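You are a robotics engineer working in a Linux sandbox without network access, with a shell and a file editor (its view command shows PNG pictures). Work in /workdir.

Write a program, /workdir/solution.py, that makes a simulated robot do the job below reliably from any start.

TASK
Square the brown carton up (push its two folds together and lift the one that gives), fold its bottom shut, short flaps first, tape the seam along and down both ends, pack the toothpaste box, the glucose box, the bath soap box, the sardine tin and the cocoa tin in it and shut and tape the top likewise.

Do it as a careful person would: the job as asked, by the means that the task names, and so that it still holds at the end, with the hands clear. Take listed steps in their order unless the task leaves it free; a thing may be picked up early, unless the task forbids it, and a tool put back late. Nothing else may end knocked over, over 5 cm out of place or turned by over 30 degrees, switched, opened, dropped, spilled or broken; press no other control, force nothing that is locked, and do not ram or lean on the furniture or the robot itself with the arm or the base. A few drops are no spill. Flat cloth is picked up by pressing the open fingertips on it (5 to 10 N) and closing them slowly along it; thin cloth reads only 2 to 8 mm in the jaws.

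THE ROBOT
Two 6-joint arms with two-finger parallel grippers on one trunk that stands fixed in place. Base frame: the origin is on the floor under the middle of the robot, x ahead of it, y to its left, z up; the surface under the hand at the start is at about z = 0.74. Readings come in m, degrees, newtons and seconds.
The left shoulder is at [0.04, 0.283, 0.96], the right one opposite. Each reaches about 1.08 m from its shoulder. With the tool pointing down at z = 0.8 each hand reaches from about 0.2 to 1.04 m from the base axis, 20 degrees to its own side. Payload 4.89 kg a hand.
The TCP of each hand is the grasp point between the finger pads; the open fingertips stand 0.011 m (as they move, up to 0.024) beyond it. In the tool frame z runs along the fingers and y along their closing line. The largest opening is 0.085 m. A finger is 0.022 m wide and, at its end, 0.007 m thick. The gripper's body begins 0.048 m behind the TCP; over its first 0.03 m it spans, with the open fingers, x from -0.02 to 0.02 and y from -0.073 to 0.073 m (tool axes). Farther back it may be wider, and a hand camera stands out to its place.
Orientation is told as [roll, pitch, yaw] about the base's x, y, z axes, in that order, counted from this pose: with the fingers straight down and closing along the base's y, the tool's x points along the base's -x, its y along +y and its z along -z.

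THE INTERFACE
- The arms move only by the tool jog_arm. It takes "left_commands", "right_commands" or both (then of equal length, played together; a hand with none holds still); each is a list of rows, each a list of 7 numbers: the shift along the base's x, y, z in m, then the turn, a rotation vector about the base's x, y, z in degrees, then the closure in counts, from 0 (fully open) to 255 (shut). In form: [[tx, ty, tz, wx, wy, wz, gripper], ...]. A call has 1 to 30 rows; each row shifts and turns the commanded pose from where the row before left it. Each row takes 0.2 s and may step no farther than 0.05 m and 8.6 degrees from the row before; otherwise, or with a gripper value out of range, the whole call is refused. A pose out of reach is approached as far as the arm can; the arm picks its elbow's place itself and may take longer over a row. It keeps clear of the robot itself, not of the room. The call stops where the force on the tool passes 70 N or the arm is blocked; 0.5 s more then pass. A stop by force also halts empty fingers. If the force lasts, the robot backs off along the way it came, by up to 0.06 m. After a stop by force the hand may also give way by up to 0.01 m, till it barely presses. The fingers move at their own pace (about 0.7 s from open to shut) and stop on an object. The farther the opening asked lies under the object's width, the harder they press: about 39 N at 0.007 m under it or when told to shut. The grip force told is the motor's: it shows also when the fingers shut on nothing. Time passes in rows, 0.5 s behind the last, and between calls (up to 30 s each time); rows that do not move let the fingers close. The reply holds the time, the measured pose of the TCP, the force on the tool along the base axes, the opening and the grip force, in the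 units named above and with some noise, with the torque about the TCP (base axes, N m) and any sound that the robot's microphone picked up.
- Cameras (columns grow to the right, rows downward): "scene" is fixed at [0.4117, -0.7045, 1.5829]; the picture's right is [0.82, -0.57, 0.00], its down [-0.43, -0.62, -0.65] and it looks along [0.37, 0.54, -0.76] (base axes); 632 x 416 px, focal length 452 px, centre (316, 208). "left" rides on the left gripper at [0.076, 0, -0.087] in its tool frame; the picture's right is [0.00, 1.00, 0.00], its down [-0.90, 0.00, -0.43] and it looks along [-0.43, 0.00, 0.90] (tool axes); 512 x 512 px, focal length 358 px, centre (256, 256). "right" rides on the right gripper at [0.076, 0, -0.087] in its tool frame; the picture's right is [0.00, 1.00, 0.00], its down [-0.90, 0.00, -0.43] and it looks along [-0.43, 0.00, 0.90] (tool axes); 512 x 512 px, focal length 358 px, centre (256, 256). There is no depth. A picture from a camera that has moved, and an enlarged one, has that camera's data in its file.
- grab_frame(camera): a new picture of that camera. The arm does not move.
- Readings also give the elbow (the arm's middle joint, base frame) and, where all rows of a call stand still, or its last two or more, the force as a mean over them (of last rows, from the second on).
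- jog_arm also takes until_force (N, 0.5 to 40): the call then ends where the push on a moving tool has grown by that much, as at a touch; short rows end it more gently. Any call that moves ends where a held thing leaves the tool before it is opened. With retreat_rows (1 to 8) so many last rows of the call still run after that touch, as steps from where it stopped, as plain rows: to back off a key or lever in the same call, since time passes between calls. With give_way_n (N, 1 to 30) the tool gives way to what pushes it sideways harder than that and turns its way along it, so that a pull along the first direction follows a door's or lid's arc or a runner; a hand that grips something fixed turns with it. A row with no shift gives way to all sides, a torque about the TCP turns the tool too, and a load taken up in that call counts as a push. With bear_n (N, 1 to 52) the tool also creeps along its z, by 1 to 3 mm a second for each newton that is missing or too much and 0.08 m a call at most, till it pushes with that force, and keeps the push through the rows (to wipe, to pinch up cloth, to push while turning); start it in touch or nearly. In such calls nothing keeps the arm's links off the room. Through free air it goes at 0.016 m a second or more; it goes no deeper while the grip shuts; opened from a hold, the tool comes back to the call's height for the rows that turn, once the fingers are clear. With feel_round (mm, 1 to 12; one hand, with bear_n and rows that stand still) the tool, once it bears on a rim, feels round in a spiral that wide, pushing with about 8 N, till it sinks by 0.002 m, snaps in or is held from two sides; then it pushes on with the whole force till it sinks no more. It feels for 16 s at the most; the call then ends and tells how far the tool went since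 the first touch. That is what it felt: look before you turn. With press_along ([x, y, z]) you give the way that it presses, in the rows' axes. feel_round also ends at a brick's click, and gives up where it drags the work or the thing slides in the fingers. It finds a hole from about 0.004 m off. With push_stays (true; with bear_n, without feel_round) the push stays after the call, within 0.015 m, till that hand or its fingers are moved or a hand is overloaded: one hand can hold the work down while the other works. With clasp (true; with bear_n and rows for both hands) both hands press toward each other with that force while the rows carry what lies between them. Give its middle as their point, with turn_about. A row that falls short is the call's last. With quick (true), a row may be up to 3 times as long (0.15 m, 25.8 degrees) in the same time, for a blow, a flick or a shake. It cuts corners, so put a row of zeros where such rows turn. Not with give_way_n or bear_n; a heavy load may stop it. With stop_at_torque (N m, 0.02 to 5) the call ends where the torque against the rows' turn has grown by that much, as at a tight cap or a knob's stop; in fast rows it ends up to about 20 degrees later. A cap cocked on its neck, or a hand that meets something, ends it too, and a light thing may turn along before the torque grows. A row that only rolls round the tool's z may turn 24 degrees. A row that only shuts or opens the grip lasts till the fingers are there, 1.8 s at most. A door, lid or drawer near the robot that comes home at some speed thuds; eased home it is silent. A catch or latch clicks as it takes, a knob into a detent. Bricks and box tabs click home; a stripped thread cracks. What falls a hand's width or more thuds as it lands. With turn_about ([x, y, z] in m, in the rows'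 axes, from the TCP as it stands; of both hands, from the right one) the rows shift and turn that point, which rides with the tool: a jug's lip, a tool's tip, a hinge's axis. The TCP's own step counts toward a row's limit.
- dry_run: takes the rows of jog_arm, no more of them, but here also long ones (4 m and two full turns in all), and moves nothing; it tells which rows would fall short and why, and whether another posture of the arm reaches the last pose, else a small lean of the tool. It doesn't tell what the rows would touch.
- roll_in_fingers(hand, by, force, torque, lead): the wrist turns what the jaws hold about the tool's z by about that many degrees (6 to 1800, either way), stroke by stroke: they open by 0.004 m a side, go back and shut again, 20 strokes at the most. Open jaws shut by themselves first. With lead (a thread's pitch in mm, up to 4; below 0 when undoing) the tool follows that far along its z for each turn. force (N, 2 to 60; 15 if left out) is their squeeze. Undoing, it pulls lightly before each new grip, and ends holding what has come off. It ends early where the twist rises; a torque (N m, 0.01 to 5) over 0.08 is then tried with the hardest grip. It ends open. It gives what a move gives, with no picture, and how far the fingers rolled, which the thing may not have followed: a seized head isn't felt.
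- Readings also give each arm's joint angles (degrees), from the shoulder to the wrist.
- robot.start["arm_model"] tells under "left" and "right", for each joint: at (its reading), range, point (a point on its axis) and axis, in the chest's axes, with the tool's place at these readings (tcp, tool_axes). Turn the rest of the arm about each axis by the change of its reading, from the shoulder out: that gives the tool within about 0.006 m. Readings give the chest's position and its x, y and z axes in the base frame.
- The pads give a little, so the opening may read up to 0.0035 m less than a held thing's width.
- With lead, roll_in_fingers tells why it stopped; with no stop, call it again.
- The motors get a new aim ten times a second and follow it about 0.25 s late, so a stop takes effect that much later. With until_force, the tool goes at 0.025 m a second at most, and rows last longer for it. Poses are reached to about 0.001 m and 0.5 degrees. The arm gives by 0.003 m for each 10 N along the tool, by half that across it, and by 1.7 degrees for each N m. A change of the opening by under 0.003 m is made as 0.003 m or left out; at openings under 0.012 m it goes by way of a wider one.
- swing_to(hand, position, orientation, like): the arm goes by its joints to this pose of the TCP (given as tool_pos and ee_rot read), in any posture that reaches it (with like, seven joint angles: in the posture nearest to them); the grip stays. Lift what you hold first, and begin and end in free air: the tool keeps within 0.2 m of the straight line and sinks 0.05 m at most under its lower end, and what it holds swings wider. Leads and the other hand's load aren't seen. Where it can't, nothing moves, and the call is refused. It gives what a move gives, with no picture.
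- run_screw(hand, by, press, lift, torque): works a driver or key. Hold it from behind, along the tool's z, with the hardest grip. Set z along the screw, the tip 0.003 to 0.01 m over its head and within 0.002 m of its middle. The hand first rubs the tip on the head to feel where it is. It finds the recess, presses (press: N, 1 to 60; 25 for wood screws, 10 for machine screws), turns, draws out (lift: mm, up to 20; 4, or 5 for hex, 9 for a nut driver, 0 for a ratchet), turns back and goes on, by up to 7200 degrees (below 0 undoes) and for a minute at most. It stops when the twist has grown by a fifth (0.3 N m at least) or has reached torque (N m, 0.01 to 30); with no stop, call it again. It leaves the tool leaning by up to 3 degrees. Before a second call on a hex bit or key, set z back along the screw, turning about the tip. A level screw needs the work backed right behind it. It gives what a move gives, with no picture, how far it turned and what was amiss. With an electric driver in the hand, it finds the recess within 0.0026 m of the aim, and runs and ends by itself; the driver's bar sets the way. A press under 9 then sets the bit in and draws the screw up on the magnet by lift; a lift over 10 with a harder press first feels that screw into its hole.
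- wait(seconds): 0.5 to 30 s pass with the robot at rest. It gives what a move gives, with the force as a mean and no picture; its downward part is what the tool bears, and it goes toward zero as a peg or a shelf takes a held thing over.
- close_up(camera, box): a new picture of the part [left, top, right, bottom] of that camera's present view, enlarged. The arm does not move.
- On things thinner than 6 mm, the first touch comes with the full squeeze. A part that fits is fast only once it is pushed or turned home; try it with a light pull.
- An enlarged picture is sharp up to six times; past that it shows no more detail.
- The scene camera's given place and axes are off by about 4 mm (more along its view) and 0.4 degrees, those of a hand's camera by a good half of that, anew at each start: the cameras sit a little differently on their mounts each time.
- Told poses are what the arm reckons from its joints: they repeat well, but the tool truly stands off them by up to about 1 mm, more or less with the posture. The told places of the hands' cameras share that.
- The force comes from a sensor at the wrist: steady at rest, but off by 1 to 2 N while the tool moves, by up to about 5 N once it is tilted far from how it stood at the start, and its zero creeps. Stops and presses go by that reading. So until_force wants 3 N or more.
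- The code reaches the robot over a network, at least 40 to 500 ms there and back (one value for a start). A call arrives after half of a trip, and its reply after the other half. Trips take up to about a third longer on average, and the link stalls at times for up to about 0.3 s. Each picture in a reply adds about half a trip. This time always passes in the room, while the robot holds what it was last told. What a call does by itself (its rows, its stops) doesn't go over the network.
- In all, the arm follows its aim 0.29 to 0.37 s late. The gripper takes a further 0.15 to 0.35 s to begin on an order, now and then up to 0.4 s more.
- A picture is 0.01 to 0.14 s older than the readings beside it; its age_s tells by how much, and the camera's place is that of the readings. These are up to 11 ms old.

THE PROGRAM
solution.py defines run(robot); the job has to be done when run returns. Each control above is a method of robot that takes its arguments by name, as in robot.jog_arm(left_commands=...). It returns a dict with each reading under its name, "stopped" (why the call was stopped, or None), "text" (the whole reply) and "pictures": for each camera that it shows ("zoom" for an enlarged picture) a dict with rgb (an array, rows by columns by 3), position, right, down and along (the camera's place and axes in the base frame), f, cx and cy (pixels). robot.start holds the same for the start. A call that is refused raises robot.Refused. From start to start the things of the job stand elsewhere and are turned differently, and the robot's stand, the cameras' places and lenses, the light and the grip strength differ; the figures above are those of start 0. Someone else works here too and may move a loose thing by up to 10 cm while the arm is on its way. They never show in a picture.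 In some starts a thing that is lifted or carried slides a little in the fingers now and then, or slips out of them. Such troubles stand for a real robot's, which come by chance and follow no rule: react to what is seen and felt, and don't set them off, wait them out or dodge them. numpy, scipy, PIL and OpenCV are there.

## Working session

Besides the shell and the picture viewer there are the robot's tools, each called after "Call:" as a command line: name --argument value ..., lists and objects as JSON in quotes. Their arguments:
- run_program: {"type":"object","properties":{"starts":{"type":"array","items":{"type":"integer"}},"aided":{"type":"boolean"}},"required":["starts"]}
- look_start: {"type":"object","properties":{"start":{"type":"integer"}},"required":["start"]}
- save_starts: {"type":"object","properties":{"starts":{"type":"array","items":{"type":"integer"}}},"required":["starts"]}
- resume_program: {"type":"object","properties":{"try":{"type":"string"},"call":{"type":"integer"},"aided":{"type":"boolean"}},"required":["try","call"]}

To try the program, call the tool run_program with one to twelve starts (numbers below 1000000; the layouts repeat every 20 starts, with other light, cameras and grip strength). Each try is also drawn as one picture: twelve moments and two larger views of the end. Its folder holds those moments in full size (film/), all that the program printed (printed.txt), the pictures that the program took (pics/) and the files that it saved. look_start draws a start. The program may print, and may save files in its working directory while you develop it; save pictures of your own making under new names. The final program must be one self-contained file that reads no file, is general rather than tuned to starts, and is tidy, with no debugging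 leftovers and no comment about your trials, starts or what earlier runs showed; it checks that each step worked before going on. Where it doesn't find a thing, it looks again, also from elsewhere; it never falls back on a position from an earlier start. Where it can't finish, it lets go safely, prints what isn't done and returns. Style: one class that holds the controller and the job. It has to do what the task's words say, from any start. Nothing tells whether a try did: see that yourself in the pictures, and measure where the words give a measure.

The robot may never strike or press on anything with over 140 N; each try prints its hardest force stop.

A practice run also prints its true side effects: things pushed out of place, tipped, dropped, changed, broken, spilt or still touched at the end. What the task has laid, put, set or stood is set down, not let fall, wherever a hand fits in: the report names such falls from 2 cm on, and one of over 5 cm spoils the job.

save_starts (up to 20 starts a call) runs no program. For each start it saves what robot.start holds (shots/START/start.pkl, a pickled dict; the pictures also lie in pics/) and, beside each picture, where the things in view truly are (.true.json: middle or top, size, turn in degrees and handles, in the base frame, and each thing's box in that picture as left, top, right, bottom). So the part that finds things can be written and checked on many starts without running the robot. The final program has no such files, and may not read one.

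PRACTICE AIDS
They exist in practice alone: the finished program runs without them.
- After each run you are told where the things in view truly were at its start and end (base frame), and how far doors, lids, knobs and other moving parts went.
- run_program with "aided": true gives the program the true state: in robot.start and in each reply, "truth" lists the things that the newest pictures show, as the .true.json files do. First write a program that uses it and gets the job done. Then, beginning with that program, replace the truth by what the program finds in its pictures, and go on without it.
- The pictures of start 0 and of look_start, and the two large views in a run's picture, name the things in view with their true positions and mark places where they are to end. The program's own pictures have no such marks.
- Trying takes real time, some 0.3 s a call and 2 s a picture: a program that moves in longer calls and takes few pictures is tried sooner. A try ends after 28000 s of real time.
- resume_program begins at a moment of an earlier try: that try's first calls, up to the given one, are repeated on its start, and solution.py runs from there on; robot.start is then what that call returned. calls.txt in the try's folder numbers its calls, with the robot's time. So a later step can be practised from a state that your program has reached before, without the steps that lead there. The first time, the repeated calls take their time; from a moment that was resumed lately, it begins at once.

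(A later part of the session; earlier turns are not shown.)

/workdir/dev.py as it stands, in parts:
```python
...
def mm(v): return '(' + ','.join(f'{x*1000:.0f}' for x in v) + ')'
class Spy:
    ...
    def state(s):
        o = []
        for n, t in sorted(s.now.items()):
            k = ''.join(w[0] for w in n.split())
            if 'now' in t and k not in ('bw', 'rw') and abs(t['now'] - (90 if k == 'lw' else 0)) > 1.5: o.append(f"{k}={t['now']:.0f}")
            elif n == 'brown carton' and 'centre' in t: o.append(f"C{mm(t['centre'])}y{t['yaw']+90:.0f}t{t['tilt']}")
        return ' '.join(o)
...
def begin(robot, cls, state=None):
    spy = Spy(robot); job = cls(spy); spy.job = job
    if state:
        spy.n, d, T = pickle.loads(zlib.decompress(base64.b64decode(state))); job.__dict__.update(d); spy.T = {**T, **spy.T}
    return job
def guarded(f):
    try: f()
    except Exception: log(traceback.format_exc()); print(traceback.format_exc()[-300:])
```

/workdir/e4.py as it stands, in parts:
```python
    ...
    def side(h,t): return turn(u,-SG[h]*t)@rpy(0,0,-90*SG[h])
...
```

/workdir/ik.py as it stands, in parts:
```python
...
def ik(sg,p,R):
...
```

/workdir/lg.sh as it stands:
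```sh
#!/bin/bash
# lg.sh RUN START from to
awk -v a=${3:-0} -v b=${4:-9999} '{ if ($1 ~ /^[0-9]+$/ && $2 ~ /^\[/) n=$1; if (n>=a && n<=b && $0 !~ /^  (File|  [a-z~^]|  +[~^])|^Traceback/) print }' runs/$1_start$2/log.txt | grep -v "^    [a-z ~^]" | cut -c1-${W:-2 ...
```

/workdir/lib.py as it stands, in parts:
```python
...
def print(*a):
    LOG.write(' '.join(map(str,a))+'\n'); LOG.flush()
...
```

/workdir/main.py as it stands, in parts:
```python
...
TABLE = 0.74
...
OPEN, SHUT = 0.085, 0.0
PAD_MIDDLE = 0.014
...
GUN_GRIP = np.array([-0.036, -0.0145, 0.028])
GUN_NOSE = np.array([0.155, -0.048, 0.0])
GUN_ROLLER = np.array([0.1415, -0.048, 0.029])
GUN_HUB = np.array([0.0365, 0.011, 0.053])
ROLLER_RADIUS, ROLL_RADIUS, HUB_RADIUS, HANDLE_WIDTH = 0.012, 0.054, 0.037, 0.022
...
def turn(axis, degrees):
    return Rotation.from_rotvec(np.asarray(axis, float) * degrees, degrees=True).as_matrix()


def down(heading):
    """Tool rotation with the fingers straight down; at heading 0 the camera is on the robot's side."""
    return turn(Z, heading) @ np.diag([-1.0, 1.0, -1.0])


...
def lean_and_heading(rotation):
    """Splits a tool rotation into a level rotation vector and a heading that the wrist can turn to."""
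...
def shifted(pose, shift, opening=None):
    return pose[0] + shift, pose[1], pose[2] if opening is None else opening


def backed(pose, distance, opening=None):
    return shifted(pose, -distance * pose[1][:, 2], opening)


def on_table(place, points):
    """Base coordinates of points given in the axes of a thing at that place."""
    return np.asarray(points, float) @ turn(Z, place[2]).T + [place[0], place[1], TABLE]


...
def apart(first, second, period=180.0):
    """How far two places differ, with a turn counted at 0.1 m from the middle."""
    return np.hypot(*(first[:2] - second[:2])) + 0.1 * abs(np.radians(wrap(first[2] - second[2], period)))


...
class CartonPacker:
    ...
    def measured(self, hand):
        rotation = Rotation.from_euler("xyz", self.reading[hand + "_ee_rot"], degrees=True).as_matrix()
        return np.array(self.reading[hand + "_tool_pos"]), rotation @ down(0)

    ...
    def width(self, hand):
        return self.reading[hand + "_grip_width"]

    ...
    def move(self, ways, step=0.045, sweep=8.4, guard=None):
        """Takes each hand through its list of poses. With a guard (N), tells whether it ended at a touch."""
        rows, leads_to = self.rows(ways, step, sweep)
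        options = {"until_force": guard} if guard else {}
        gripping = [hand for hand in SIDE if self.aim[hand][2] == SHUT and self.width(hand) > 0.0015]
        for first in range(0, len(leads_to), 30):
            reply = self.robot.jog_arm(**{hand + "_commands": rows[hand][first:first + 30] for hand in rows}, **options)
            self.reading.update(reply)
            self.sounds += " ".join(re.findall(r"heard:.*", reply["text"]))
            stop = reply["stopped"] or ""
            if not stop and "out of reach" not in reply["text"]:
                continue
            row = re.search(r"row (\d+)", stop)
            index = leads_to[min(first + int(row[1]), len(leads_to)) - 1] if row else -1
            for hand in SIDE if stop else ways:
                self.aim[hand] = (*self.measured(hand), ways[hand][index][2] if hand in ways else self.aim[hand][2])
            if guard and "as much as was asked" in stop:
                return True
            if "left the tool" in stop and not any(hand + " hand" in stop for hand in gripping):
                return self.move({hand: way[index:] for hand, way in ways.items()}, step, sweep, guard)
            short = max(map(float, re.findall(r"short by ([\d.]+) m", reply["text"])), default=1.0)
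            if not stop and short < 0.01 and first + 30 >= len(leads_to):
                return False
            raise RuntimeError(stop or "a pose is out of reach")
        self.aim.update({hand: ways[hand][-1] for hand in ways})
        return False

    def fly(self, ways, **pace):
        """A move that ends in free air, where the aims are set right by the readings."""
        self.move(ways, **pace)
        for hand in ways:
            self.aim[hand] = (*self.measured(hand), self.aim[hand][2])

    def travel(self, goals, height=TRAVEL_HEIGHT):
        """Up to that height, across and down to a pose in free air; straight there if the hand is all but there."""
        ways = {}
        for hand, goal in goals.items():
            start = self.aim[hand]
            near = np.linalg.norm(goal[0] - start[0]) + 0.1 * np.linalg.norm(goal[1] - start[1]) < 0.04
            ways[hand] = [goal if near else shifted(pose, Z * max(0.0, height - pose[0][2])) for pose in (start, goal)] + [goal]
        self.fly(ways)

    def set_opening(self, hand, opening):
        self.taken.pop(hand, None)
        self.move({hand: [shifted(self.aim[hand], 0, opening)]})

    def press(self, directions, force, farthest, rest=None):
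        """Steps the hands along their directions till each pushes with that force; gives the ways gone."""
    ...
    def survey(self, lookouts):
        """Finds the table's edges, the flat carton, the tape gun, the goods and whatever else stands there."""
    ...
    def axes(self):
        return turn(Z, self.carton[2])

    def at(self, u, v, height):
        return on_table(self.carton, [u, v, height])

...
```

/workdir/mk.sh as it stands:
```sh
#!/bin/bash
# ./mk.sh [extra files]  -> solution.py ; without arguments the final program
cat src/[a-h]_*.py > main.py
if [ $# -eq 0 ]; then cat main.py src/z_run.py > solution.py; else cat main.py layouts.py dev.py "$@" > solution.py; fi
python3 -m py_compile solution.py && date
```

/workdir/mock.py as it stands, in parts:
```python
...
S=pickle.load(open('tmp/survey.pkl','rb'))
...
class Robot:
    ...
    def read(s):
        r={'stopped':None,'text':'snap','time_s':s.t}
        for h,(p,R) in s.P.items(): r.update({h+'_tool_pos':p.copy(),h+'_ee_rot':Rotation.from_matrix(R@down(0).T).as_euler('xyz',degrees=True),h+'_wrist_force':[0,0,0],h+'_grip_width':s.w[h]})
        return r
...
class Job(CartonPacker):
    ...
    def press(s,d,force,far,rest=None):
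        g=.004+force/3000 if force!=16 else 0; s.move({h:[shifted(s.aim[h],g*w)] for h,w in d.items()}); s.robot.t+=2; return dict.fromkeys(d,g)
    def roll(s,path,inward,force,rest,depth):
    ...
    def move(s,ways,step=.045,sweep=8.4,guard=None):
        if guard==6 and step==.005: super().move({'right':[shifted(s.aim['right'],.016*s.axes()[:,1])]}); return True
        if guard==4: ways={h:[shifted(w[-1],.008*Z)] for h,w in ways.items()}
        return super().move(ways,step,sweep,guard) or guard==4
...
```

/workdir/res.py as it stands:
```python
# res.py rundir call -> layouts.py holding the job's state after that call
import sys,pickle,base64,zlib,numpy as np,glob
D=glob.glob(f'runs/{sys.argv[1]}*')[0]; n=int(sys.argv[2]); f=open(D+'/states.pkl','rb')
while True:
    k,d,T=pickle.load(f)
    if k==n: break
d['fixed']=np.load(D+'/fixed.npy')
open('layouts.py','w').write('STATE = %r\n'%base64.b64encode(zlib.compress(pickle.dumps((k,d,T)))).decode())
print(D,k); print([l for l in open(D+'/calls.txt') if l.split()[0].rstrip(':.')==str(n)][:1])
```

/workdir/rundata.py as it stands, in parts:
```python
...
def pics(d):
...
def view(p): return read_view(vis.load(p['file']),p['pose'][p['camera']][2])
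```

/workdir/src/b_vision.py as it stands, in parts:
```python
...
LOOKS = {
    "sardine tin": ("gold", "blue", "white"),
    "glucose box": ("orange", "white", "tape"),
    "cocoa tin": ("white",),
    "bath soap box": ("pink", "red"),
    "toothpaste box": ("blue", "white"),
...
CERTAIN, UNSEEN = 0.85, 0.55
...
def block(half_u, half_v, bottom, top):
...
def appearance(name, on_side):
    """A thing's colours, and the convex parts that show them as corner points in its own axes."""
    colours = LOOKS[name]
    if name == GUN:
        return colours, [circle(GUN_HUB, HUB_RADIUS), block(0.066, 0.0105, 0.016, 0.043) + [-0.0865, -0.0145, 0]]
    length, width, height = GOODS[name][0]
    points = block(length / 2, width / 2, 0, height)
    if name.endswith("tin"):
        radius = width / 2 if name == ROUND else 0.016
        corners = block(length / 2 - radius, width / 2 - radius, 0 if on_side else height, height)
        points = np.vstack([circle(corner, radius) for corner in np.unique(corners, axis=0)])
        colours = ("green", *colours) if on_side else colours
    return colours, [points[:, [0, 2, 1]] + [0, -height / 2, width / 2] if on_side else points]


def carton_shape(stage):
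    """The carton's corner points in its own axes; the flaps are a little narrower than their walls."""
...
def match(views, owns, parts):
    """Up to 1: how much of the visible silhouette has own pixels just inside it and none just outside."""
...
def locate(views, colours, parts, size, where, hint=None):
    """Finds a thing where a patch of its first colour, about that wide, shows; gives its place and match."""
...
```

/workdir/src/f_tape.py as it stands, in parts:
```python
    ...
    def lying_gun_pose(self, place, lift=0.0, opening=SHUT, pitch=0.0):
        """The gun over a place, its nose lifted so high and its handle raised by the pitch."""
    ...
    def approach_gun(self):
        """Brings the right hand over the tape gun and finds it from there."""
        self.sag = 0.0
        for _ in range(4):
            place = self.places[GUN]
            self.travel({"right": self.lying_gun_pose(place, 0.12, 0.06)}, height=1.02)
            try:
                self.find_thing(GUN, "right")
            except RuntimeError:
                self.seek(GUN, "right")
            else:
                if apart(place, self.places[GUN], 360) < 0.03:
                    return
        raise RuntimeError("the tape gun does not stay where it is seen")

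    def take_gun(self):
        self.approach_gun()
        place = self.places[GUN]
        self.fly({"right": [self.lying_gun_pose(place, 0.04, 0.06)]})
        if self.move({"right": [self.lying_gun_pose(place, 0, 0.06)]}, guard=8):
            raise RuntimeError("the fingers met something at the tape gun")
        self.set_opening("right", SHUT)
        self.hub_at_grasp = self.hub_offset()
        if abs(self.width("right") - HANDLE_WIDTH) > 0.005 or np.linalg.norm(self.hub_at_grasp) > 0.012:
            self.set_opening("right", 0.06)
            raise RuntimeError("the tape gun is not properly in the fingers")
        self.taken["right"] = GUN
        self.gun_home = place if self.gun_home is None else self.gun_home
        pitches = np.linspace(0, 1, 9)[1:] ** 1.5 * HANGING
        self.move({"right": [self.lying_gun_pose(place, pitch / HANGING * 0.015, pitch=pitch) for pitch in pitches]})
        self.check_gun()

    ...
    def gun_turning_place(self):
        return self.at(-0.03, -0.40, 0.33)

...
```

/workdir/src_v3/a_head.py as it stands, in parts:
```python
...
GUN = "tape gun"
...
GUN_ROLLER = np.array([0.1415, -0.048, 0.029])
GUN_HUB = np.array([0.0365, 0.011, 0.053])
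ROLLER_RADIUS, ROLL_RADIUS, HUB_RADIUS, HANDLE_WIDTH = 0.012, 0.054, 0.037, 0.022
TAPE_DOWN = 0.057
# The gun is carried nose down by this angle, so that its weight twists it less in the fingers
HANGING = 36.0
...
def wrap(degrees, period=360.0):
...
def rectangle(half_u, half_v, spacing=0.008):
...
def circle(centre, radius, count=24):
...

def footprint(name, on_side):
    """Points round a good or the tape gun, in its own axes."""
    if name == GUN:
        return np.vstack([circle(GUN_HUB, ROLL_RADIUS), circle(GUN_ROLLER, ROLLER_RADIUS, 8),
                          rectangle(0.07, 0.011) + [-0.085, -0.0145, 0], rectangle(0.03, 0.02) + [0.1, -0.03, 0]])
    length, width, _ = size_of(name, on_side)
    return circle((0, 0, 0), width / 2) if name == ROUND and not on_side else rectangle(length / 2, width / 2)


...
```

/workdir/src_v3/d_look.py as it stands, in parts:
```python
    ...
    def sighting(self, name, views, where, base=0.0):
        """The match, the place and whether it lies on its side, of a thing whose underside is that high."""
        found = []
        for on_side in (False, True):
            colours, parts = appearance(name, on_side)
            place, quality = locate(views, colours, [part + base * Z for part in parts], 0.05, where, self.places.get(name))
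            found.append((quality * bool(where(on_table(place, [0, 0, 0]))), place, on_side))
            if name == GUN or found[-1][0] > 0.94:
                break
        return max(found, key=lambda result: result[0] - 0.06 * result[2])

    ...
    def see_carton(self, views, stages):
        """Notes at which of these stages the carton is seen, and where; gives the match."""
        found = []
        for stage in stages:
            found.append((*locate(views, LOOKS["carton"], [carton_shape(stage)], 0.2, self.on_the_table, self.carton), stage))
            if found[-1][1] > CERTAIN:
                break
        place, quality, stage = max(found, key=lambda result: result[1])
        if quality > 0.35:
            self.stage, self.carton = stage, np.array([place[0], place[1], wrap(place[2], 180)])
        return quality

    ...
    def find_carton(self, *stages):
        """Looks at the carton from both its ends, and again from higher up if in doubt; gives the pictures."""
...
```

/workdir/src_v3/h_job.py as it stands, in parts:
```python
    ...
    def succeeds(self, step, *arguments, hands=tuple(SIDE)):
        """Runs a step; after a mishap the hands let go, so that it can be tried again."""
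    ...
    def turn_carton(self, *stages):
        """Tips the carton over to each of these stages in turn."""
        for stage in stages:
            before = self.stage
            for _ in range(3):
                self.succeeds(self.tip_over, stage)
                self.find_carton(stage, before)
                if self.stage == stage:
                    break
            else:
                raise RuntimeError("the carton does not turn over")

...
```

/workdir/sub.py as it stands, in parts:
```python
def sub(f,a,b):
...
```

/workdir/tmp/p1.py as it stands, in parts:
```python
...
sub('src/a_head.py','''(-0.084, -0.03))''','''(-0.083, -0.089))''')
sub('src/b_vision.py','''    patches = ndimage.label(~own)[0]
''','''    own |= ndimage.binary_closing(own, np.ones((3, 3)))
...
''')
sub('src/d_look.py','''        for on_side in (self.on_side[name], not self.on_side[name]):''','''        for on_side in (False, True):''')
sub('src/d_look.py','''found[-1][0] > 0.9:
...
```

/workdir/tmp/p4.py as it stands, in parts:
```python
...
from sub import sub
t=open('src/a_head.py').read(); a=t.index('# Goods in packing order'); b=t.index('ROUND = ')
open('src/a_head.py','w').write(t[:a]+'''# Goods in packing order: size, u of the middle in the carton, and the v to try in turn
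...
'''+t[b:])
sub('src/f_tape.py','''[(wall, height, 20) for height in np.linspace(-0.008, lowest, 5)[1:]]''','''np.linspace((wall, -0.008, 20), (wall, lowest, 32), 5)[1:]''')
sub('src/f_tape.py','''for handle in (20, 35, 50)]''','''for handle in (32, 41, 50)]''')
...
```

```bash
cd /workdir && cp -r src src_v4 && cat sub.py && python3 - <<'E'
from sub import sub
A,B,D,F,H='src/a_head.py','src/b_vision.py','src/d_look.py','src/f_tape.py','src/h_job.py'
sub(A,'''GUN_HUB = np.array([0.0365, 0.011, 0.053])
''','''GUN_HUB = np.array([0.0365, 0.011, 0.053])
GUN_PLATE = np.array([(-0.044, -0.031, 0), (-0.044, 0.025, 0), (0.062, 0.025, 0), (0.144, -0.047, 0), (0.137, -0.055, 0)])
GUN_THICKNESS = 0.056
''')
sub(A,'''def footprint(name, on_side):
    """Points round a good or the tape gun, in its own axes."""
    if name == GUN:
        return np.vstack([circle(GUN_HUB, ROLL_RADIUS), circle(GUN_ROLLER, ROLLER_RADIUS, 8),
                          rectangle(0.07, 0.011) + [-0.085, -0.0145, 0], rectangle(0.03, 0.02) + [0.1, -0.03, 0]])
''','''def upturned(points):
    """Where points of the tape gun are when it lies with its plate up."""
    return points * [1, -1, -1] + GUN_THICKNESS * Z


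def footprint(name, on_side):
    """Points round a good or the tape gun, in its own axes."""
    if name == GUN:
        points = np.vstack([circle(GUN_HUB, ROLL_RADIUS), circle(GUN_ROLLER, ROLLER_RADIUS, 8),
                            rectangle(0.07, 0.011) + [-0.085, -0.0145, 0], rectangle(0.03, 0.02) + [0.1, -0.03, 0]])
        return upturned(points) if on_side else points
''')
sub(B,'''    if name == GUN:
        return colours, [circle''','''    if name == GUN and on_side:
        return (*colours, "white", "gold"), [upturned(block(0.054, 0.0105, 0.02, 0.048) + [-0.099, -0.0145, 0]), upturned(GUN_PLATE)]
    if name == GUN:
        return colours, [circle''')
sub(D,'''if name == GUN or found[-1][0] > 0.94:''','''if found[-1][0] > (0.7 if name == GUN else 0.94):''')
sub(D,'''        """Notes at which of these stages the carton is seen, and where; gives the match."""
        found = []
        for stage in stages:
            found.append((*locate(views, LOOKS["carton"], [carton_shape(stage)], 0.2, self.on_the_table, self.carton), stage))
            if found[-1][1] > CERTAIN:
                break
        place, quality, stage = max(found, key=lambda result: result[1])
''','''        """Notes at which of these stages, the likeliest first, the carton is seen, and where; gives the match."""
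        found = [(*locate(views, LOOKS["carton"], [carton_shape(stage)], 0.2, self.on_the_table, self.carton), stage)
                 for stage in stages]
        place, quality, stage = max(found, key=lambda result: result[1] + 0.05 * (result[2] == stages[0]))
''')
sub(H,'''                self.succeeds(self.tip_over, stage)
                self.find_carton(stage, before)
''','''                self.find_carton(*((stage, before) if self.succeeds(self.tip_over, stage) else (before, stage)))
''')
E
cat > tmp/f2.py <<'E'
import sys,time; sys.path.insert(0,'.')
from rundata import *
import glob
def go(p,hint=None):
    v=view(p); o=[]
    for side in(False,True):
        t0=time.time(); c,parts=appearance(GUN,side); pl,q=locate([v],c,parts,.05,lambda g:(g[...,0]>.36)&(g[...,1]<.3)&(g[...,0]<1.05),hint)
        t=p['truth'].get('red tape gun'); o.append(f"q{q:.2f} {((pl[:2]-t['centre'][:2])*1000).round() if t else '?'} {wrap(pl[2]-t['yaw']) if t else 0:.1f} {time.time()-t0:.1f}s")
    print(p['file'][5:],p['fn'],*o,sep=' | ')
for p in pics('runs/029_start59')[-5:]: go(p)
for d in sorted(glob.glob('runs/029_start5*')):
    for p in [p for p in pics(d) if p['camera']=='right' and p['fn'] in('look_over','find_thing')][1:3]: go(p)
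E
./mk.sh; OMP_NUM_THREADS=1 python3 tmp/f2.py
```

```text
def sub(f,a,b):
    t=open(f).read(); assert t.count(a)==1,(f,a,t.count(a)); open(f,'w').write(t.replace(a,b))
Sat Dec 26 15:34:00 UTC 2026
029_start59/pics/176_right.png | find_thing | q0.28 [-16. -13.] -69.7 0.1s | q0.76 [ 0. -2.] -1.8 0.1s
029_start59/pics/179_right.png | look_over | q0.21 ? 0.0 0.1s | q0.76 ? 0.0 0.1s
029_start59/pics/181_right.png | look_over | q0.23 ? 0.0 0.1s | q0.72 ? 0.0 0.1s
029_start59/pics/183_right.png | look_over | q0.27 ? 0.0 0.1s | q0.79 ? 0.0 0.1s
029_start59/pics/185_right.png | look_over | q0.15 [  75. -112.] -78.6 0.1s | q0.70 [1. 0.] -1.7 0.1s
029_start52/pics/007_right.png | look_over | q0.97 [ 0. -0.] 0.8 0.1s | q0.36 [19. 11.] 170.9 0.1s
029_start52/pics/111_right.png | find_thing | q0.74 [ 1. 28.] -42.4 0.1s | q0.34 [-12. -13.] 10.8 0.1s
029_start53/pics/007_right.png | look_over | q0.99 [-1. -3.] 0.3 0.1s | q0.52 [-173.   -3.] 179.4 0.1s
029_start53/pics/086_right.png | find_thing | q0.99 [ 3. -5.] 0.0 0.1s | q0.56 [-197.   -4.] 179.4 0.1s
029_start54/pics/007_right.png | look_over | q0.99 ? 0.0 0.1s | q0.37 ? 0.0 0.1s
029_start54/pics/085_right.png | find_thing | q0.99 [ 4. -0.] 0.8 0.1s | q0.36 [ -2. -17.] 10.7 0.1s
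029_start55/pics/007_right.png | look_over | q0.95 ? 0.0 0.1s | q0.35 ? 0.0 0.1s
029_start55/pics/020_right.png | look_over | q0.99 ? 0.0 0.1s | q0.45 ? 0.0 0.1s
029_start57/pics/007_right.png | look_over | q0.88 [-5. -7.] 0.4 0.1s | q0.48 [-174.  -24.] 179.7 0.1s
029_start57/pics/102_right.png | find_thing | q0.74 [ 1. 25.] -37.6 0.1s | q0.38 [-12. -12.] 10.5 0.2s
029_start59/pics/007_right.png | look_over | q0.94 [ 5. -1.] 0.1 0.1s | q0.35 [19. 13.] 169.2 0.1s
029_start59/pics/086_right.png | find_thing | q0.98 [ 2. -4.] 0.3 0.1s | q0.32 [ -7. -19.] 10.3 0.1s
```

```bash
cd /workdir && python3 - <<'E'
from sub import sub
A,B,D,F,H='src/a_head.py','src/b_vision.py','src/d_look.py','src/f_tape.py','src/h_job.py'
sub(F,'''            else:
                if apart(place, self.places[GUN], 360) < 0.03:
                    return
        raise RuntimeError("the tape gun does not stay where it is seen")
''','''                continue
            if apart(place, self.places[GUN], 360) < 0.03:
                if not self.on_side[GUN]:
                    return
                self.succeeds(self.turn_gun_over, hands=["right"])
        raise RuntimeError("the tape gun does not lie still and right side up")

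    def turn_gun_over(self):
        """Stands the upturned gun on its nose by the end of its handle, and lays it down the other way at its home."""
        length, place, home = GUN_NOSE[0] - GUN_END[0], self.places[GUN], self.gun_home

        def pose(nose, heading, raised, lean, lift=0.0, opening=SHUT):
            """The handle raised by that angle about the nose; the tool leans so far toward its camera's side."""
            sine, cosine = np.sin(np.radians(raised)), np.cos(np.radians(raised))
            point = on_table((*nose[:2], heading), [length * cosine, 0, length * sine + 0.024 * abs(cosine) + lift])
            return backed((point, turn(Z, heading) @ turn(Y, -lean) @ down(0), opening), PAD_MIDDLE)

        heading = lean_and_heading(down(place[2] + 180))[2]
        lean = -32 + 28 * np.cos(np.radians(heading))
        start, goal = on_table(place, upturned(GUN_END + length * X)), on_table(home, GUN_END + length * X)
        self.travel({"right": pose(start, heading, 0, lean, 0.07, 0.05)}, height=0.95)
        if self.move({"right": [pose(start, heading, 0, lean, 0, 0.05)]}, guard=8):
            raise RuntimeError("the fingers met something at the tape gun")
        self.set_opening("right", SHUT)
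        if abs(self.width("right") - HANDLE_WIDTH) > 0.005:
            raise RuntimeError("the tape gun is not properly in the fingers")
        way = [pose(start, heading, raised, lean + raised, raised / 3000) for raised in range(6, 91, 6)]
        way += [pose(state[:3], state[3], 90, lean + 90, 0.03) for state in np.linspace([*start, heading], [*goal, home[2]], 15)]
        self.move({"right": way})
        self.move({"right": [pose(goal, home[2], 90, lean + 90, -0.01)]}, guard=4)
        self.move({"right": [pose(goal, home[2], raised, np.interp(raised, [90, 112, 180], [lean + 90, lean + 112, 25]), 0.003)
                             for raised in np.linspace(90, 180, 31)[1:]]})
        self.set_opening("right", 0.05)
        self.places[GUN], self.on_side[GUN] = home, False
        self.fly({"right": [shifted(self.aim["right"], 0.1 * Z)]})
''')
sub(F,'''        self.sag = 0.0
        for _ in range(4):''','''        self.sag = 0.0
        for _ in range(7):''')
sub(A,'''GUN_NOSE = np.array([0.155, -0.048, 0.0])
''','''GUN_END = np.array([-0.126, -0.0145, 0.028])
GUN_NOSE = np.array([0.155, -0.048, 0.0])
''')
E
./mk.sh
cat > tmp/f3.py <<'E'
import sys; sys.path.insert(0,'.')
import mock; from mock import *
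def test(k,x,y,yaw):
    L=S[k]; r=Robot(L); j=Job(r); r.job=j; j.survey([]); j.gun_home=j.places[GUN]; j.carton=np.array([max(L['near']+.135,.56),-.22,20]); j.box=(.089,.124,.19,0)
    j.places={GUN:np.array([x,y,yaw],float)}; j.gun_in_hand=False
    for h,pose in(('left',(j.at(0,.2,.3),down(-90),0)),('right',j.lying_gun_pose(j.places[GUN],.12,.06))): j.aim[h]=pose; r.P[h]=pose[:2]
    r.j6['right']=K.ik(-1,*r.P['right'])[0][5]
    j.places[GUN]=np.array([x,y,yaw],float); j.turn_gun_over()
    return {k[2].split('[')[0][2:]+'@'+k[1].split(':')[1]:round(v) for k,v in r.bad.items() if 'gun' not in k[2]}
if __name__=='__main__':
  for k,x,y in((19,.646,-.645),(19,.55,-.55),(0,.72,-.6),(0,.85,-.63),(2,.6,-.73)):
    for yaw in range(-180,180,30):
        b=test(k,x,y,yaw)
        if b: print(k,x,y,yaw,b)
E
OMP_NUM_THREADS=1 python3 tmp/f3.py; grep -n "def turn_gun_over" main.py
```

```text
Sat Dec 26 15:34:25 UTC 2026
19 0.646 -0.645 -180 {'j5@880': 10}
19 0.646 -0.645 -150 {'j5@880': 8}
19 0.646 -0.645 -90 {'cartonNone@873': -4, 'cartonNone@875': -4, 'reach@880': -16}
19 0.646 -0.645 -60 {'cartonNone@873': -25, 'cartonNone@875': -25, 'reach@880': -84}
19 0.646 -0.645 -30 {'j6@872': -3, 'j6@873': -3, 'j6@875': -3, 'j6@880': -144, 'reach@880': -89, 'j6@881': -144, 'j6@882': -143, 'j6@884': -118, 'j6@886': -118}
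19 0.646 -0.645 0 {'reach@880': -56}
19 0.646 -0.645 30 {'reach@880': 1}
19 0.55 -0.55 -180 {'j6@880': 3, 'j5@880': 9}
19 0.55 -0.55 -150 {'j5@880': 8}
19 0.55 -0.55 -90 {'cartonNone@872': -31, 'cartonNone@873': -56, 'cartonNone@875': -56, 'cartonNone@880': -35}
19 0.55 -0.55 -60 {'cartonNone@872': -15, 'cartonNone@873': -15, 'cartonNone@875': -9, 'cartonNone@880': -9}
19 0.55 -0.55 -30 {'j6@872': -8, 'j3@872': -2, 'j6@873': -8, 'beam@873': -32, 'j6@875': -8, 'beam@875': -32, 'j6@880': -144, 'j6@881': -144, 'j6@882': -143, 'j6@884': -118, 'j6@886': -118}
859:    def turn_gun_over(self):/workdir/ik.py:7: RuntimeWarning: invalid value encountered in arccos
  j3=np.pi-np.arccos((.425**2+.3922**2-l*l)/(2*.425*.3922)); j1=np.arctan2(a,b)-np.arccos((.425**2+l*l-.3922**2)/(2*.425*l))
Traceback (most recent call last):
  File "/workdir/tmp/f3.py", line 13, in <module>
    b=test(k,x,y,yaw)
  File "/workdir/tmp/f3.py", line 8, in test
    j.places[GUN]=np.array([x,y,yaw],float); j.turn_gun_over()
                                             ~~~~~~~~~~~~~~~^^
  File "/workdir/main.py", line 872, in turn_gun_over
    self.travel({"right": pose(start, heading, 0, lean, 0.07, 0.05)}, height=0.95)
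    ~~~~~~~~~~~^^^^^^^^^^^^^^^^^^^^^^^^^^^^^^^^^^^^^^^^^^^^^^^^^^^^^^^^^^^^^^^^^^^
  File "/workdir/main.py", line 476, in travel
    self.fly(ways)
    ~~~~~~~~^^^^^^
  File "/workdir/main.py", line 465, in fly
    self.move(ways, **pace)
    ~~~~~~~~~^^^^^^^^^^^^^^
  File "/workdir/mock.py", line 100, in move
    return super().move(ways,step,sweep,guard) or guard==4
           ~~~~~~~~~~~~^^^^^^^^^^^^^^^^^^^^^^^
  File "/workdir/main.py", line 442, in move
    reply = self.robot.jog_arm(**{hand + "_commands": rows[hand][first:first + 30] for hand in rows}, **options)
  File "/workdir/mock.py", line 43, in jog_arm
    q,slack,B=K.whole(SIDE[h],p,R,max(s.w[h],.022 if held else 0),gun); s.B[h]=B
              ~~~~~~~^^^^^^^^^^^^^^^^^^^^^^^^^^^^^^^^^^^^^^^^^^^^^^^^^
  File "/workdir/ik.py", line 14, in whole
    q,slack,S=ik(sg,p,R); P,n=world(p,R,w); P=P[::4]
              ~~^^^^^^^^
  File "/workdir/ik.py", line 11, in ik
    S=np.vstack([seg(B+.138*L,el+.138*L,.055),seg(el+.138*L,el,.06),seg(el,w1,.04),seg(w1-.02*L,w2+.015*L,.041),seg(w2-.04*A,W,.041),seg(W-.02*z,p-.13*z,.04)])
                 ~~~^^^^^^^^^^^^^^^^^^^^^^^^^
  File "/workdir/geo.py", line 52, in seg
    def seg(a,b,r): n=int(np.linalg.norm(b-a)/.012)+2; return np.column_stack([np.linspace(a,b,n),np.full(n,r)])
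                      ~~~^^^^^^^^^^^^^^^^^^^^^^^^^^
ValueError: cannot convert float NaN to integer
```

```bash
cd /workdir && python3 - <<'E'
F='src/f_tape.py'; t=open(F).read(); a=t.index('    def turn_gun_over'); b=t.index('    def take_gun')
t=t[:a]+'''    def turn_gun_over(self):
        """Hangs the upturned gun by the end of its handle, and lays it down over its nose the other way, at its home."""
        def pose(point, heading, lean, opening=SHUT):
            return backed((point, turn(Z, heading) @ turn(Y, -lean) @ down(0), opening), PAD_MIDDLE)

        def over_nose(elevation):
            return length * (np.sin(elevation) * Z - np.cos(elevation) * turn(Z, home[2]) @ X) + GUN_END[2] * np.cos(elevation) * Z

        length, place, home = GUN_NOSE[0] - GUN_END[0], self.places[GUN], self.gun_home
        end, heading = on_table(place, upturned(GUN_END) - 0.004 * Z), lean_and_heading(down(place[2] + 180))[2]
        self.travel({"right": pose(end + 0.07 * Z, heading, -20, 0.05)}, height=0.95)
        if self.move({"right": [pose(end, heading, -20, 0.05)]}, guard=8):
            raise RuntimeError("the fingers met something at the tape gun")
        self.set_opening("right", SHUT)
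        if abs(self.width("right") - HANDLE_WIDTH) > 0.005:
            raise RuntimeError("the tape gun is not properly in the fingers")
        carried = np.linspace([*end[:2], TABLE + length + 0.03, heading], [*home[:2], TABLE + length + 0.03, home[2]], 13)
        self.move({"right": [pose(state[:3], state[3], 30) for state in carried] + [pose(carried[-1, :3], home[2], 92)]}, step=0.025)
        if not self.move({"right": [pose(on_table(home, [0, 0, 0.16]), home[2], 92)]}, guard=4):
            raise RuntimeError("the tape gun's nose does not meet the table")
        point = backed(self.measured("right") + (SHUT,), -PAD_MIDDLE)[0]
        elevations = np.linspace(np.radians(80), 0, 81)
        start = min(elevations, key=lambda elevation: abs(TABLE + over_nose(elevation)[2] - point[2]))
        self.move({"right": [pose(point + over_nose(elevation) - over_nose(start), home[2], lean)
                             for elevation, lean in np.linspace([start, 92], [0.01, 25], 25)[1:]]})
        self.set_opening("right", 0.05)
        self.places[GUN], self.on_side[GUN] = home, False
        self.fly({"right": [shifted(self.aim["right"], 0.1 * Z)]})

'''+t[b:]
open(F,'w').write(t)
E
./mk.sh
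sed -i 's/if guard==4: ways=/if guard==4 and where().startswith("turn_gun"): ways={"right":[shifted(ways["right"][0],.11*Z)]}\n        elif guard==4: ways=/' mock.py
OMP_NUM_THREADS=1 python3 tmp/f3.py 2>&1 | tail -50; grep -n "def turn_gun_over" main.py
```

```text
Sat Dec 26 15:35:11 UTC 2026
19 0.646 -0.645 -30 {'j6@869': -2, 'j6@870': -2, 'j6@872': -2, 'j6@876': -191, 'j6@877': -191, 'j6@882': -183, 'j6@884': -113, 'j6@886': -113}
19 0.55 -0.55 -90 {'cartonNone@869': -17, 'cartonNone@870': -28, 'cartonNone@872': -28, 'cartonNone@876': 1}
19 0.55 -0.55 -60 {'cartonNone@869': 1, 'cartonNone@870': 1}
19 0.55 -0.55 -30 {'j6@869': -8, 'j6@870': -8, 'j6@872': -8, 'j6@876': -191, 'j6@877': -191, 'j6@882': -183, 'j6@884': -113, 'j6@886': -113}
0 0.72 -0.6 -180 {'reach@869': -12}
0 0.72 -0.6 -30 {'j6@869': -2, 'j6@870': 2, 'j6@872': 2, 'j6@876': -1}
0 0.72 -0.6 150 {'reach@869': -8}
0 0.85 -0.63 -180 {'reach@869': -141, 'reach@870': -115, 'reach@872': -111, 'reach@876': -94}
0 0.85 -0.63 -150 {'reach@869': -99, 'reach@870': -72, 'reach@872': -69, 'reach@876': -56}
0 0.85 -0.63 -120 {'reach@869': -16}
0 0.85 -0.63 -30 {'j6@869': 0, 'j6@870': 4, 'j6@872': 4, 'j6@876': 1}
0 0.85 -0.63 120 {'reach@869': -85, 'reach@870': -57, 'reach@872': -53, 'reach@876': -39}
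0 0.85 -0.63 150 {'reach@869': -136, 'reach@870': -110, 'reach@872': -106, 'reach@876': -88}
2 0.6 -0.73 -180 {'j5@876': 12, 'j5@877': 12, 'j5@882': 10}
2 0.6 -0.73 -150 {'j5@876': 12, 'j5@877': 12, 'j5@882': 10}
2 0.6 -0.73 -120 {'j5@876': 12, 'j5@877': 12, 'j5@882': 10}
2 0.6 -0.73 -90 {'j5@876': 12, 'j5@877': 12, 'j5@882': 10}
2 0.6 -0.73 -60 {'j5@876': 12, 'j5@877': 12, 'j5@882': 10}
2 0.6 -0.73 -30 {'j6@876': -195, 'j5@876': 12, 'j5@877': 12, 'j6@877': -195, 'j5@882': 10, 'j6@882': -181, 'j6@884': -104, 'j6@886': -104}
2 0.6 -0.73 0 {'j5@876': 12, 'j5@877': 12, 'j5@882': 10}
2 0.6 -0.73 30 {'j5@876': 12, 'j5@877': 12, 'j5@882': 10}
2 0.6 -0.73 60 {'j5@876': 12, 'j5@877': 12, 'j5@882': 10}
2 0.6 -0.73 90 {'j5@876': 12, 'j5@877': 12, 'j5@882': 10}
2 0.6 -0.73 120 {'j5@876': 12, 'j5@877': 12, 'j5@882': 10}
2 0.6 -0.73 150 {'j5@876': 12, 'j5@877': 12, 'j5@882': 10}
859:    def turn_gun_over(self):
```

```bash
cd /workdir && OMP_NUM_THREADS=1 python3 mock.py 2>&1 | grep -v "^The carton" | grep -E "ready_gun|return_gun|take_gun|tape_seam|FAIL|Error" | cut -c1-150; sed -i 's/return self.at(-0.03, -0.40, 0.33)/return self.at(-0.03, -0.40, 0.24)/' src/f_tape.py; ./mk.sh; OMP_NUM_THREADS=1 python3 mock.py 2>&1 | grep -v "^The carton" | grep -E "ready_gun|return_gun|take_gun|FAIL|Error" | cut -c1-150
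```

```text
bottom shut return_gun:937 R reach 1 1@0
bottom shut tape_seam:1003 R cartoncoco[0.18,0.03,0.08 r0.00] 2 -22@11 -10@0
bottom shut tape_seam:1003 R cartoncoco[0.17,0.03,0.10 r0.00] 3 -16@0 -16@11 -16@15
bottom shut tape_seam:1003 R cartoncoco[0.16,0.03,0.10 r0.00] 1 -22@0
bottom shut tape_seam:1003 R cartonNone[0.18,0.03,0.08 r0.00] 4 -22@1 -22@19 -16@5 -16@14
bottom shut tape_seam:1003 R cartongluc[0.17,0.03,0.10 r0.00] 2 -10@2 -10@18
bottom shut tape_seam:1003 R cartongluc[0.17,0.03,0.09 r0.00] 2 -22@7 -16@2
bottom shut tape_seam:1003 R cartongluc[0.16,0.03,0.10 r0.00] 1 -22@2
bottom shut tape_seam:1003 R cartonbath[0.16,0.03,0.12 r0.00] 2 -22@3 -22@8
bottom shut tape_seam:1003 R cartonNone[0.16,0.03,0.12 r0.00] 11 -22@4 -22@5 -22@9 -22@10 -22@13
bottom shut tape_seam:1003 R cartonNone[0.17,0.03,0.09 r0.00] 2 -10@6 -10@9
bottom shut tape_seam:1003 R cartonNone[0.16,0.03,0.10 r0.00] 2 -22@6 -22@12
bottom shut tape_seam:1003 R cartongluc[0.16,0.03,0.12 r0.00] 2 -22@18 -16@7
bottom shut tape_seam:1003 R cartonNone[0.17,0.03,0.10 r0.00] 2 -10@12 -10@13
bottom shut tape_seam:1003 R cartoncoco[0.16,0.03,0.12 r0.00] 1 -22@15
bottom shut tape_seam:1004 R cartoncoco[0.18,0.03,0.08 r0.00] 2 -28@11 -22@0
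bottom shut tape_seam:1004 R cartoncoco[0.16,0.03,0.10 r0.00] 2 -28@0 -28@15
bottom shut tape_seam:1004 R cartonNone[0.18,0.03,0.08 r0.00] 3 -28@1 -22@14 -16@19
bottom shut tape_seam:1004 R cartongluc[0.17,0.03,0.10 r0.00] 2 -16@7 -10@2
bottom shut tape_seam:1004 R cartongluc[0.17,0.03,0.09 r0.00] 1 -22@2
bottom shut tape_seam:1004 R cartongluc[0.16,0.03,0.10 r0.00] 2 -28@2 -28@18
bottom shut tape_seam:1004 R cartonbath[0.18,0.03,0.08 r0.00] 1 -10@3
bottom shut tape_seam:1004 R cartonbath[0.16,0.03,0.12 r0.00] 2 -28@8 -22@3
bottom shut tape_seam:1004 R cartonbath[0.16,0.03,0.10 r0.00] 1 -28@3
bottom shut tape_seam:1004 R cartonNone[0.16,0.03,0.12 r0.00] 11 -28@4 -28@5 -28@6 -28@9 -28@10
bottom shut tape_seam:1004 R cartonNone[0.17,0.03,0.09 r0.00] 2 -16@6 -16@14
bottom shut tape_seam:1004 R cartongluc[0.16,0.03,0.12 r0.00] 2 -28@7 -22@18
bottom shut tape_seam:1004 R cartoncoco[0.17,0.03,0.10 r0.00] 2 -22@11 -22@15
bottom shut tape_seam:1004 R cartonNone[0.17,0.03,0.10 r0.00] 4 -22@13 -22@16 -16@12 -10@19
bottom shut tape_seam:1004 R cartonNone[0.16,0.03,0.10 r0.00] 2 -28@13 -28@19
bottom shut tape_seam:1007 R cartoncoco[0.18,0.03,0.08 r0.00] 2 -25@0 -25@11
bottom shut tape_seam:1007 R cartoncoco[0.14,0.01,0.11 r0.00] 3 -31@0 -31@11 -31@15
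bottom shut tape_seam:1007 R cartonNone[0.18,0.03,0.08 r0.00] 2 -25@1 -25@19
bottom shut tape_seam:1007 R cartonNone[0.14,0.01,0.11 r0.00] 12 -31@1 -31@4 -31@5 -31@6 -31@9
bottom shut tape_seam:1007 R cartongluc[0.16,0.03,0.10 r0.00] 1 -25@2
bottom shut tape_seam:1007 R cartongluc[0.14,0.01,0.11 r0.00] 3 -31@2 -31@7 -31@18
bottom shut tape_seam:1007 R cartonbath[0.16,0.03,0.10 r0.00] 1 -25@3
bottom shut tape_seam:1007 R cartonbath[0.14,0.01,0.11 r0.00] 2 -31@3 -31@8
bottom shut tape_seam:1007 R cartonNone[0.16,0.03,0.12 r0.00] 8 -25@4 -25@6 -25@9 -25@10 -25@12
bottom shut tape_seam:1007 R cartonNone[0.16,0.03,0.10 r0.00] 2 -25@5 -25@13
bottom shut tape_seam:1007 R cartongluc[0.16,0.03,0.12 r0.00] 2 -25@7 -25@18
bottom shut tape_seam:1007 R cartonbath[0.16,0.03,0.12 r0.00] 1 -25@8
bottom shut tape_seam:1007 R cartoncoco[0.16,0.03,0.10 r0.00] 1 -25@15
bottom shut tape_seam:1008 R cartoncoco[0.14,0.01,0.11 r0.00] 3 -16@0 -16@11 -16@15
bottom shut tape_seam:1008 R cartonNone[0.14,0.01,0.11 r0.00] 12 -16@1 -16@4 -16@5 -16@6 -16@9
bottom shut tape_seam:1008 R cartongluc[0.14,0.01,0.11 r0.00] 3 -16@2 -16@7 -16@18
bottom shut tape_seam:1008 R cartonbath[0.14,0.01,0.11 r0.00] 2 -16@3 -16@8
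top shut return_gun:937 R reach 1 1@0
top shut tape_seam:1003 R cartoncoco[0.18,0.03,0.08 r0.00] 3 -22@0 -22@1 -22@14
top shut tape_seam:1003 R cartoncoco[0.17,0.03,0.09 r0.00] 6 -16@0 -16@6 -16@9 -16@12 -10@3
top shut tape_seam:1003 R cartoncoco[0.17,0.03,0.10 r0.00] 7 -16@7 -16@14 -16@18 -10@1 -10@9
top shut tape_seam:1003 R cartoncoco[0.16,0.03,0.12 r0.00] 17 -22@4 -22@5 -22@6 -22@7 -22@8
top shut tape_seam:1003 R cartoncoco[0.16,0.03,0.10 r0.00] 4 -22@2 -22@3 -22@13 -22@19
top shut tape_seam:1004 R cartoncoco[0.18,0.03,0.08 r0.00] 5 -28@0 -28@6 -28@14 -22@1 -16@2
top shut tape_seam:1004 R cartoncoco[0.17,0.03,0.09 r0.00] 8 -28@3 -28@9 -28@12 -22@0 -22@6
top shut tape_seam:1004 R cartoncoco[0.16,0.03,0.10 r0.00] 6 -28@1 -28@2 -28@13 -28@15 -28@18
top shut tape_seam:1004 R cartoncoco[0.16,0.03,0.12 r0.00] 17 -28@4 -28@5 -28@7 -28@8 -28@10
top shut tape_seam:1004 R cartoncoco[0.17,0.03,0.10 r0.00] 6 -22@5 -22@7 -16@9 -16@18 -10@14
top shut tape_seam:1007 R cartoncoco[0.17,0.03,0.09 r0.00] 5 -25@0 -25@1 -25@3 -25@9 -25@12
top shut tape_seam:1007 R cartoncoco[0.14,0.01,0.11 r0.00] 20 -31@0 -31@1 -31@2 -31@3 -31@4
top shut tape_seam:1007 R cartoncoco[0.16,0.03,0.10 r0.00] 4 -25@2 -25@5 -25@18 -25@19
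top shut tape_seam:1007 R cartoncoco[0.16,0.03,0.12 r0.00] 9 -25@4 -25@7 -25@8 -25@10 -25@11
top shut tape_seam:1007 R cartoncoco[0.18,0.03,0.08 r0.00] 2 -25@6 -25@14
top shut tape_seam:1008 R cartoncoco[0.14,0.01,0.11 r0.00] 20 -16@0 -16@1 -16@2 -16@3 -16@4
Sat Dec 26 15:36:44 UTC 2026
bottom shut ready_gun:921 R leaf 1 6@2
bottom shut return_gun:937 R leaf 1 6@2
top shut ready_gun:921 R leaf 1 6@2
top shut return_gun:937 R leaf 1 6@2
```

```bash
cd /workdir && sed -i 's/g=.004+force\/3000 if force!=16 else 0;/g=.004+force\/3000 if force!=16 and far!=.025 or "left" in d and force!=16 else .001*(force!=16);/' mock.py && sed -i 's/return self.at(-0.03, -0.40, 0.24)/return self.at(-0.055, -0.40, 0.24)/' src/f_tape.py; ./mk.sh; OMP_NUM_THREADS=1 python3 mock.py 2>&1 | grep -v "^The carton" | grep -vE "^[0-9]+ t=" | cut -c1-150 | head -50
```

```text
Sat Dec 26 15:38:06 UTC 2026
bottom shut return_gun:937 R reach 1 1@0
flat swing:681 L gluc 1 6@4
flat swing:681 L coco 1 2@16
top open take_good:1117 L coco 1 2@10
top shut return_gun:937 R reach 1 1@0
```

```bash
cd /workdir; python3 res.py 029_start59 142; sed -n '140,146p' runs/029_start59/calls.txt | cut -c1-150; cat > x_res.py <<'E'
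def run(robot):
    job = begin(robot, Aided, STATE)
    old = job.robot.state
    def state():
        t = job.robot.now.get('red tape gun'); return old() + (f" G{mm(t['centre'])}y{t['yaw']}t{t['tilt']}" if t else '')
    job.robot.state = state
    guarded(job.see_gun_home)
E
./mk.sh x_res.py
```

```text
runs/029_start59 142
['142 245.8 s jog_arm\n']
140 242.8 s jog_arm
141 244.4 s jog_arm
142 245.8 s jog_arm
143 251.6 s jog_arm
144 251.8 s grab_frame
145 258.0 s jog_arm
146 258.1 s grab_frame
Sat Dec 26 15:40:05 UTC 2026
```

Call:
resume_program --try "runs/029_start59" --call 142 --aided true

```text
start 59: the program ran to its end; ended at 295 s after 15 calls; force stops 0; side effects: none; picture: runs/030_start59/film.png
truly, at the start (base frame, m): brown carton middle [0.627, -0.155, 0.742], turned -101.0 degrees; toothpaste box middle [0.745, 0.253, 0.757], turned -29.0 degrees; brown carton inside top [0.583, -0.147, 0.828], turned -101.0 degrees; glucose box middle [0.713, 0.083, 0.76], turned -165.0 degrees; bath soap box middle [0.502, 0.134, 0.756], turned -65.0 degrees; sardine tin middle [0.589, 0.147, 0.753], turned -92.0 degrees; cocoa tin middle [0.436, 0.028, 0.762], turned -102.0 degrees; brown carton back wall middle [0.595, -0.322, 0.752], turned to 178.0 degrees (shut 90.0, open 0.0); brown carton back top flap middle [0.687, -0.34, 0.752], turned to 0.0 degrees (shut 90.0, open 0.0); brown carton back bottom flap middle [0.503, -0.304, 0.752], turned to 0.0 degrees (shut 90.0, open 0.0); brown carton front top flap middle [0.719, -0.173, 0.742], turned to 0.0 degrees (shut 90.0, open 0.0); brown carton left wall middle [0.634, -0.12, 0.749], turned to 2.0 degrees (shut 90.0, open 0.0); brown carton front bottom flap middle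 [0.535, -0.137, 0.742], turned to 0.0 degrees (shut 90.0, open 0.0); brown carton left bottom flap middle [0.545, -0.104, 0.749], turned to 0.0 degrees (shut 90.0, open 0.0); brown carton left top flap middle [0.722, -0.137, 0.749], turned to 0.0 degrees (shut 90.0, open 0.0); red tape gun middle [0.671, -0.572, 0.769], turned 20.0 degrees
truly, at the end (base frame, m): brown carton middle [0.492, -0.243, 0.876], turned -69.0 degrees; toothpaste box middle [0.745, 0.253, 0.757], turned -29.0 degrees; brown carton inside top [0.573, -0.213, 0.921], turned -69.0 degrees; glucose box middle [0.713, 0.083, 0.76], turned -165.0 degrees; bath soap box middle [0.502, 0.134, 0.756], turned -65.0 degrees; sardine tin middle [0.589, 0.147, 0.753], turned -92.0 degrees; cocoa tin middle [0.436, 0.028, 0.762], turned -102.0 degrees; red tape gun middle [0.686, -0.554, 0.769], turned 20.0 degrees; brown carton right bottom flap middle [0.602, -0.287, 0.923], turned to 89.9 degrees (shut 90.0, open 0.0); brown carton front bottom flap middle [0.532, -0.228, 0.927], turned to 90.2 degrees (shut 90.0, open 0.0); brown carton left wall middle [0.53, -0.099, 0.876], turned to 89.3 degrees (shut 90.0, open 0.0); brown carton left bottom flap middle [0.545, -0.14, 0.923], turned to 89.9 degrees (shut 90.0, open 0.0); brown carton back bottom flap middle [0.614, -0.199, 0.927], turned to 90.2 degrees (shut 90.0, open 0.0); brown carton front top flap middle [0.492, -0.243, 0.783], turned to 0.0 degrees (shut 90.0, open 0.0); brown carton back wall middle [0.655, -0.183, 0.876], turned to 90.7 degrees (shut 90.0, open 0.0)
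truly, parts that move: brown carton back wall turns from 90 (shut) to 0 (open) degrees: 178 at the start, 45 to 178 on the way, 90.7 at the end; brown carton back top flap turns from 90 (shut) to 0 (open) degrees: 0 at the start, -1.5 to 1.5 on the way, 1.5 at the end; brown carton back bottom flap turns from 90 (shut) to 0 (open) degrees: 0 at the start, 0 to 90.3 on the way, 90.2 at the end; brown carton front top flap turns from 90 (shut) to 0 (open) degrees: 0 at the start, 0 to 2.3 on the way, 0 at the end; brown carton left wall turns from 90 (shut) to 0 (open) degrees: 2 at the start, 2 to 135 on the way, 89.3 at the end; brown carton front bottom flap turns from 90 (shut) to 0 (open) degrees: 0 at the start, 0 to 90.3 on the way, 90.2 at the end; brown carton left bottom flap turns from 90 (shut) to 0 (open) degrees: 0 at the start, 0 to 94.3 on the way, 89.9 at the end; brown carton left top flap turns from 90 (shut) to 0 (open) degrees: 0 at the start, 0 to 0 on the way, -0 at the end
```

```bash
cd /workdir && W=200 ./lg.sh 030 59; cat runs/030_start59/printed.txt
```

```text
143 [252] approach_gun:847 R(584,-654,900) F(-0.8,0.6,0.1) w60  C(492,-243,876)y21t90 fbf=90 lbf=90 G(646,-645,767)y146.0t176
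   thing tape gun [  0.646   -0.6476 144.2325] SIDE q0.76 (-0,-3,-2) on
145 [258] approach_gun:847 R(688,-661,901) F(-0.1,1.1,-0.2) w60  C(492,-243,876)y21t90 lbf=90 G(646,-645,767)y146.0t176
   thing tape gun [  0.6468  -0.6434 144.7117] SIDE q0.84 (1,2,-1) on
147 [260] turn_gun_over:869 R(746,-730,847) F(0.2,0.5,0.3) w50  C(492,-243,876)y21t90 lbf=90 G(646,-645,767)y146.0t176
148 [264] turn_gun_over:870 R(745,-731,777) F(0.2,1.1,-0.5) w50  C(492,-243,876)y21t90 lbf=90 G(646,-645,767)y146.0t176
149 [266] turn_gun_over:872 R(745,-731,777) F(-0.1,0.0,-1.0) w22 M0.19 g36  C(492,-243,876)y21t90 lbf=90 G(648,-643,767)y145.0t176
150 [273] turn_gun_over:876 R(662,-580,1053) F(0.5,-0.2,0.5) w22 M0.84 g37  bbf=90 C(492,-243,876)y21t90 fbf=90 lbf=90 G(711,-543,931)y21.0t72
151 [274] turn_gun_over:876 R(660,-581,1049) F(1.1,-0.7,0.9) w22 M1.05 g37  bbf=90 C(492,-243,876)y21t90 fbf=90 lbf=90 G(737,-535,947)y20.0t57
152 [278] turn_gun_over:877 R(660,-581,978) F(0.9,-1.4,3.6) w22 M0.55 g37 STOP row 3 (right hand): the force on the tool changed by as much as   bbf=90 C(492,-243,876)y21t90 fbf=90 lbf=90 G(738,-534,8
153 [284] turn_gun_over:882 R(566,-616,787) F(-0.9,-1.5,4.4) w22 M0.50 g36  bbf=90 C(492,-243,876)y21t90 fbf=90 lbf=90 G(686,-554,769)y20.0t0
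154 [286] turn_gun_over:884 R(566,-616,787) F(-0.4,-0.1,0.3) w50  bbf=90 C(492,-243,876)y21t90 fbf=90 lbf=90 G(686,-554,769)y20.0t0
155 [288] turn_gun_over:886 R(566,-616,883) F(-0.9,0.1,0.0) w50  bbf=90 C(492,-243,876)y21t90 fbf=90 lbf=90 G(686,-554,769)y20.0t0
156 [294] approach_gun:847 R(638,-604,901) F(-0.8,-0.1,0.8) w60  bbf=90 C(492,-243,876)y21t90 fbf=90 lbf=90 G(686,-554,769)y20.0t0
   thing tape gun [ 0.6883 -0.5589 20.6473]  q0.99 (2,-5,1) on
```

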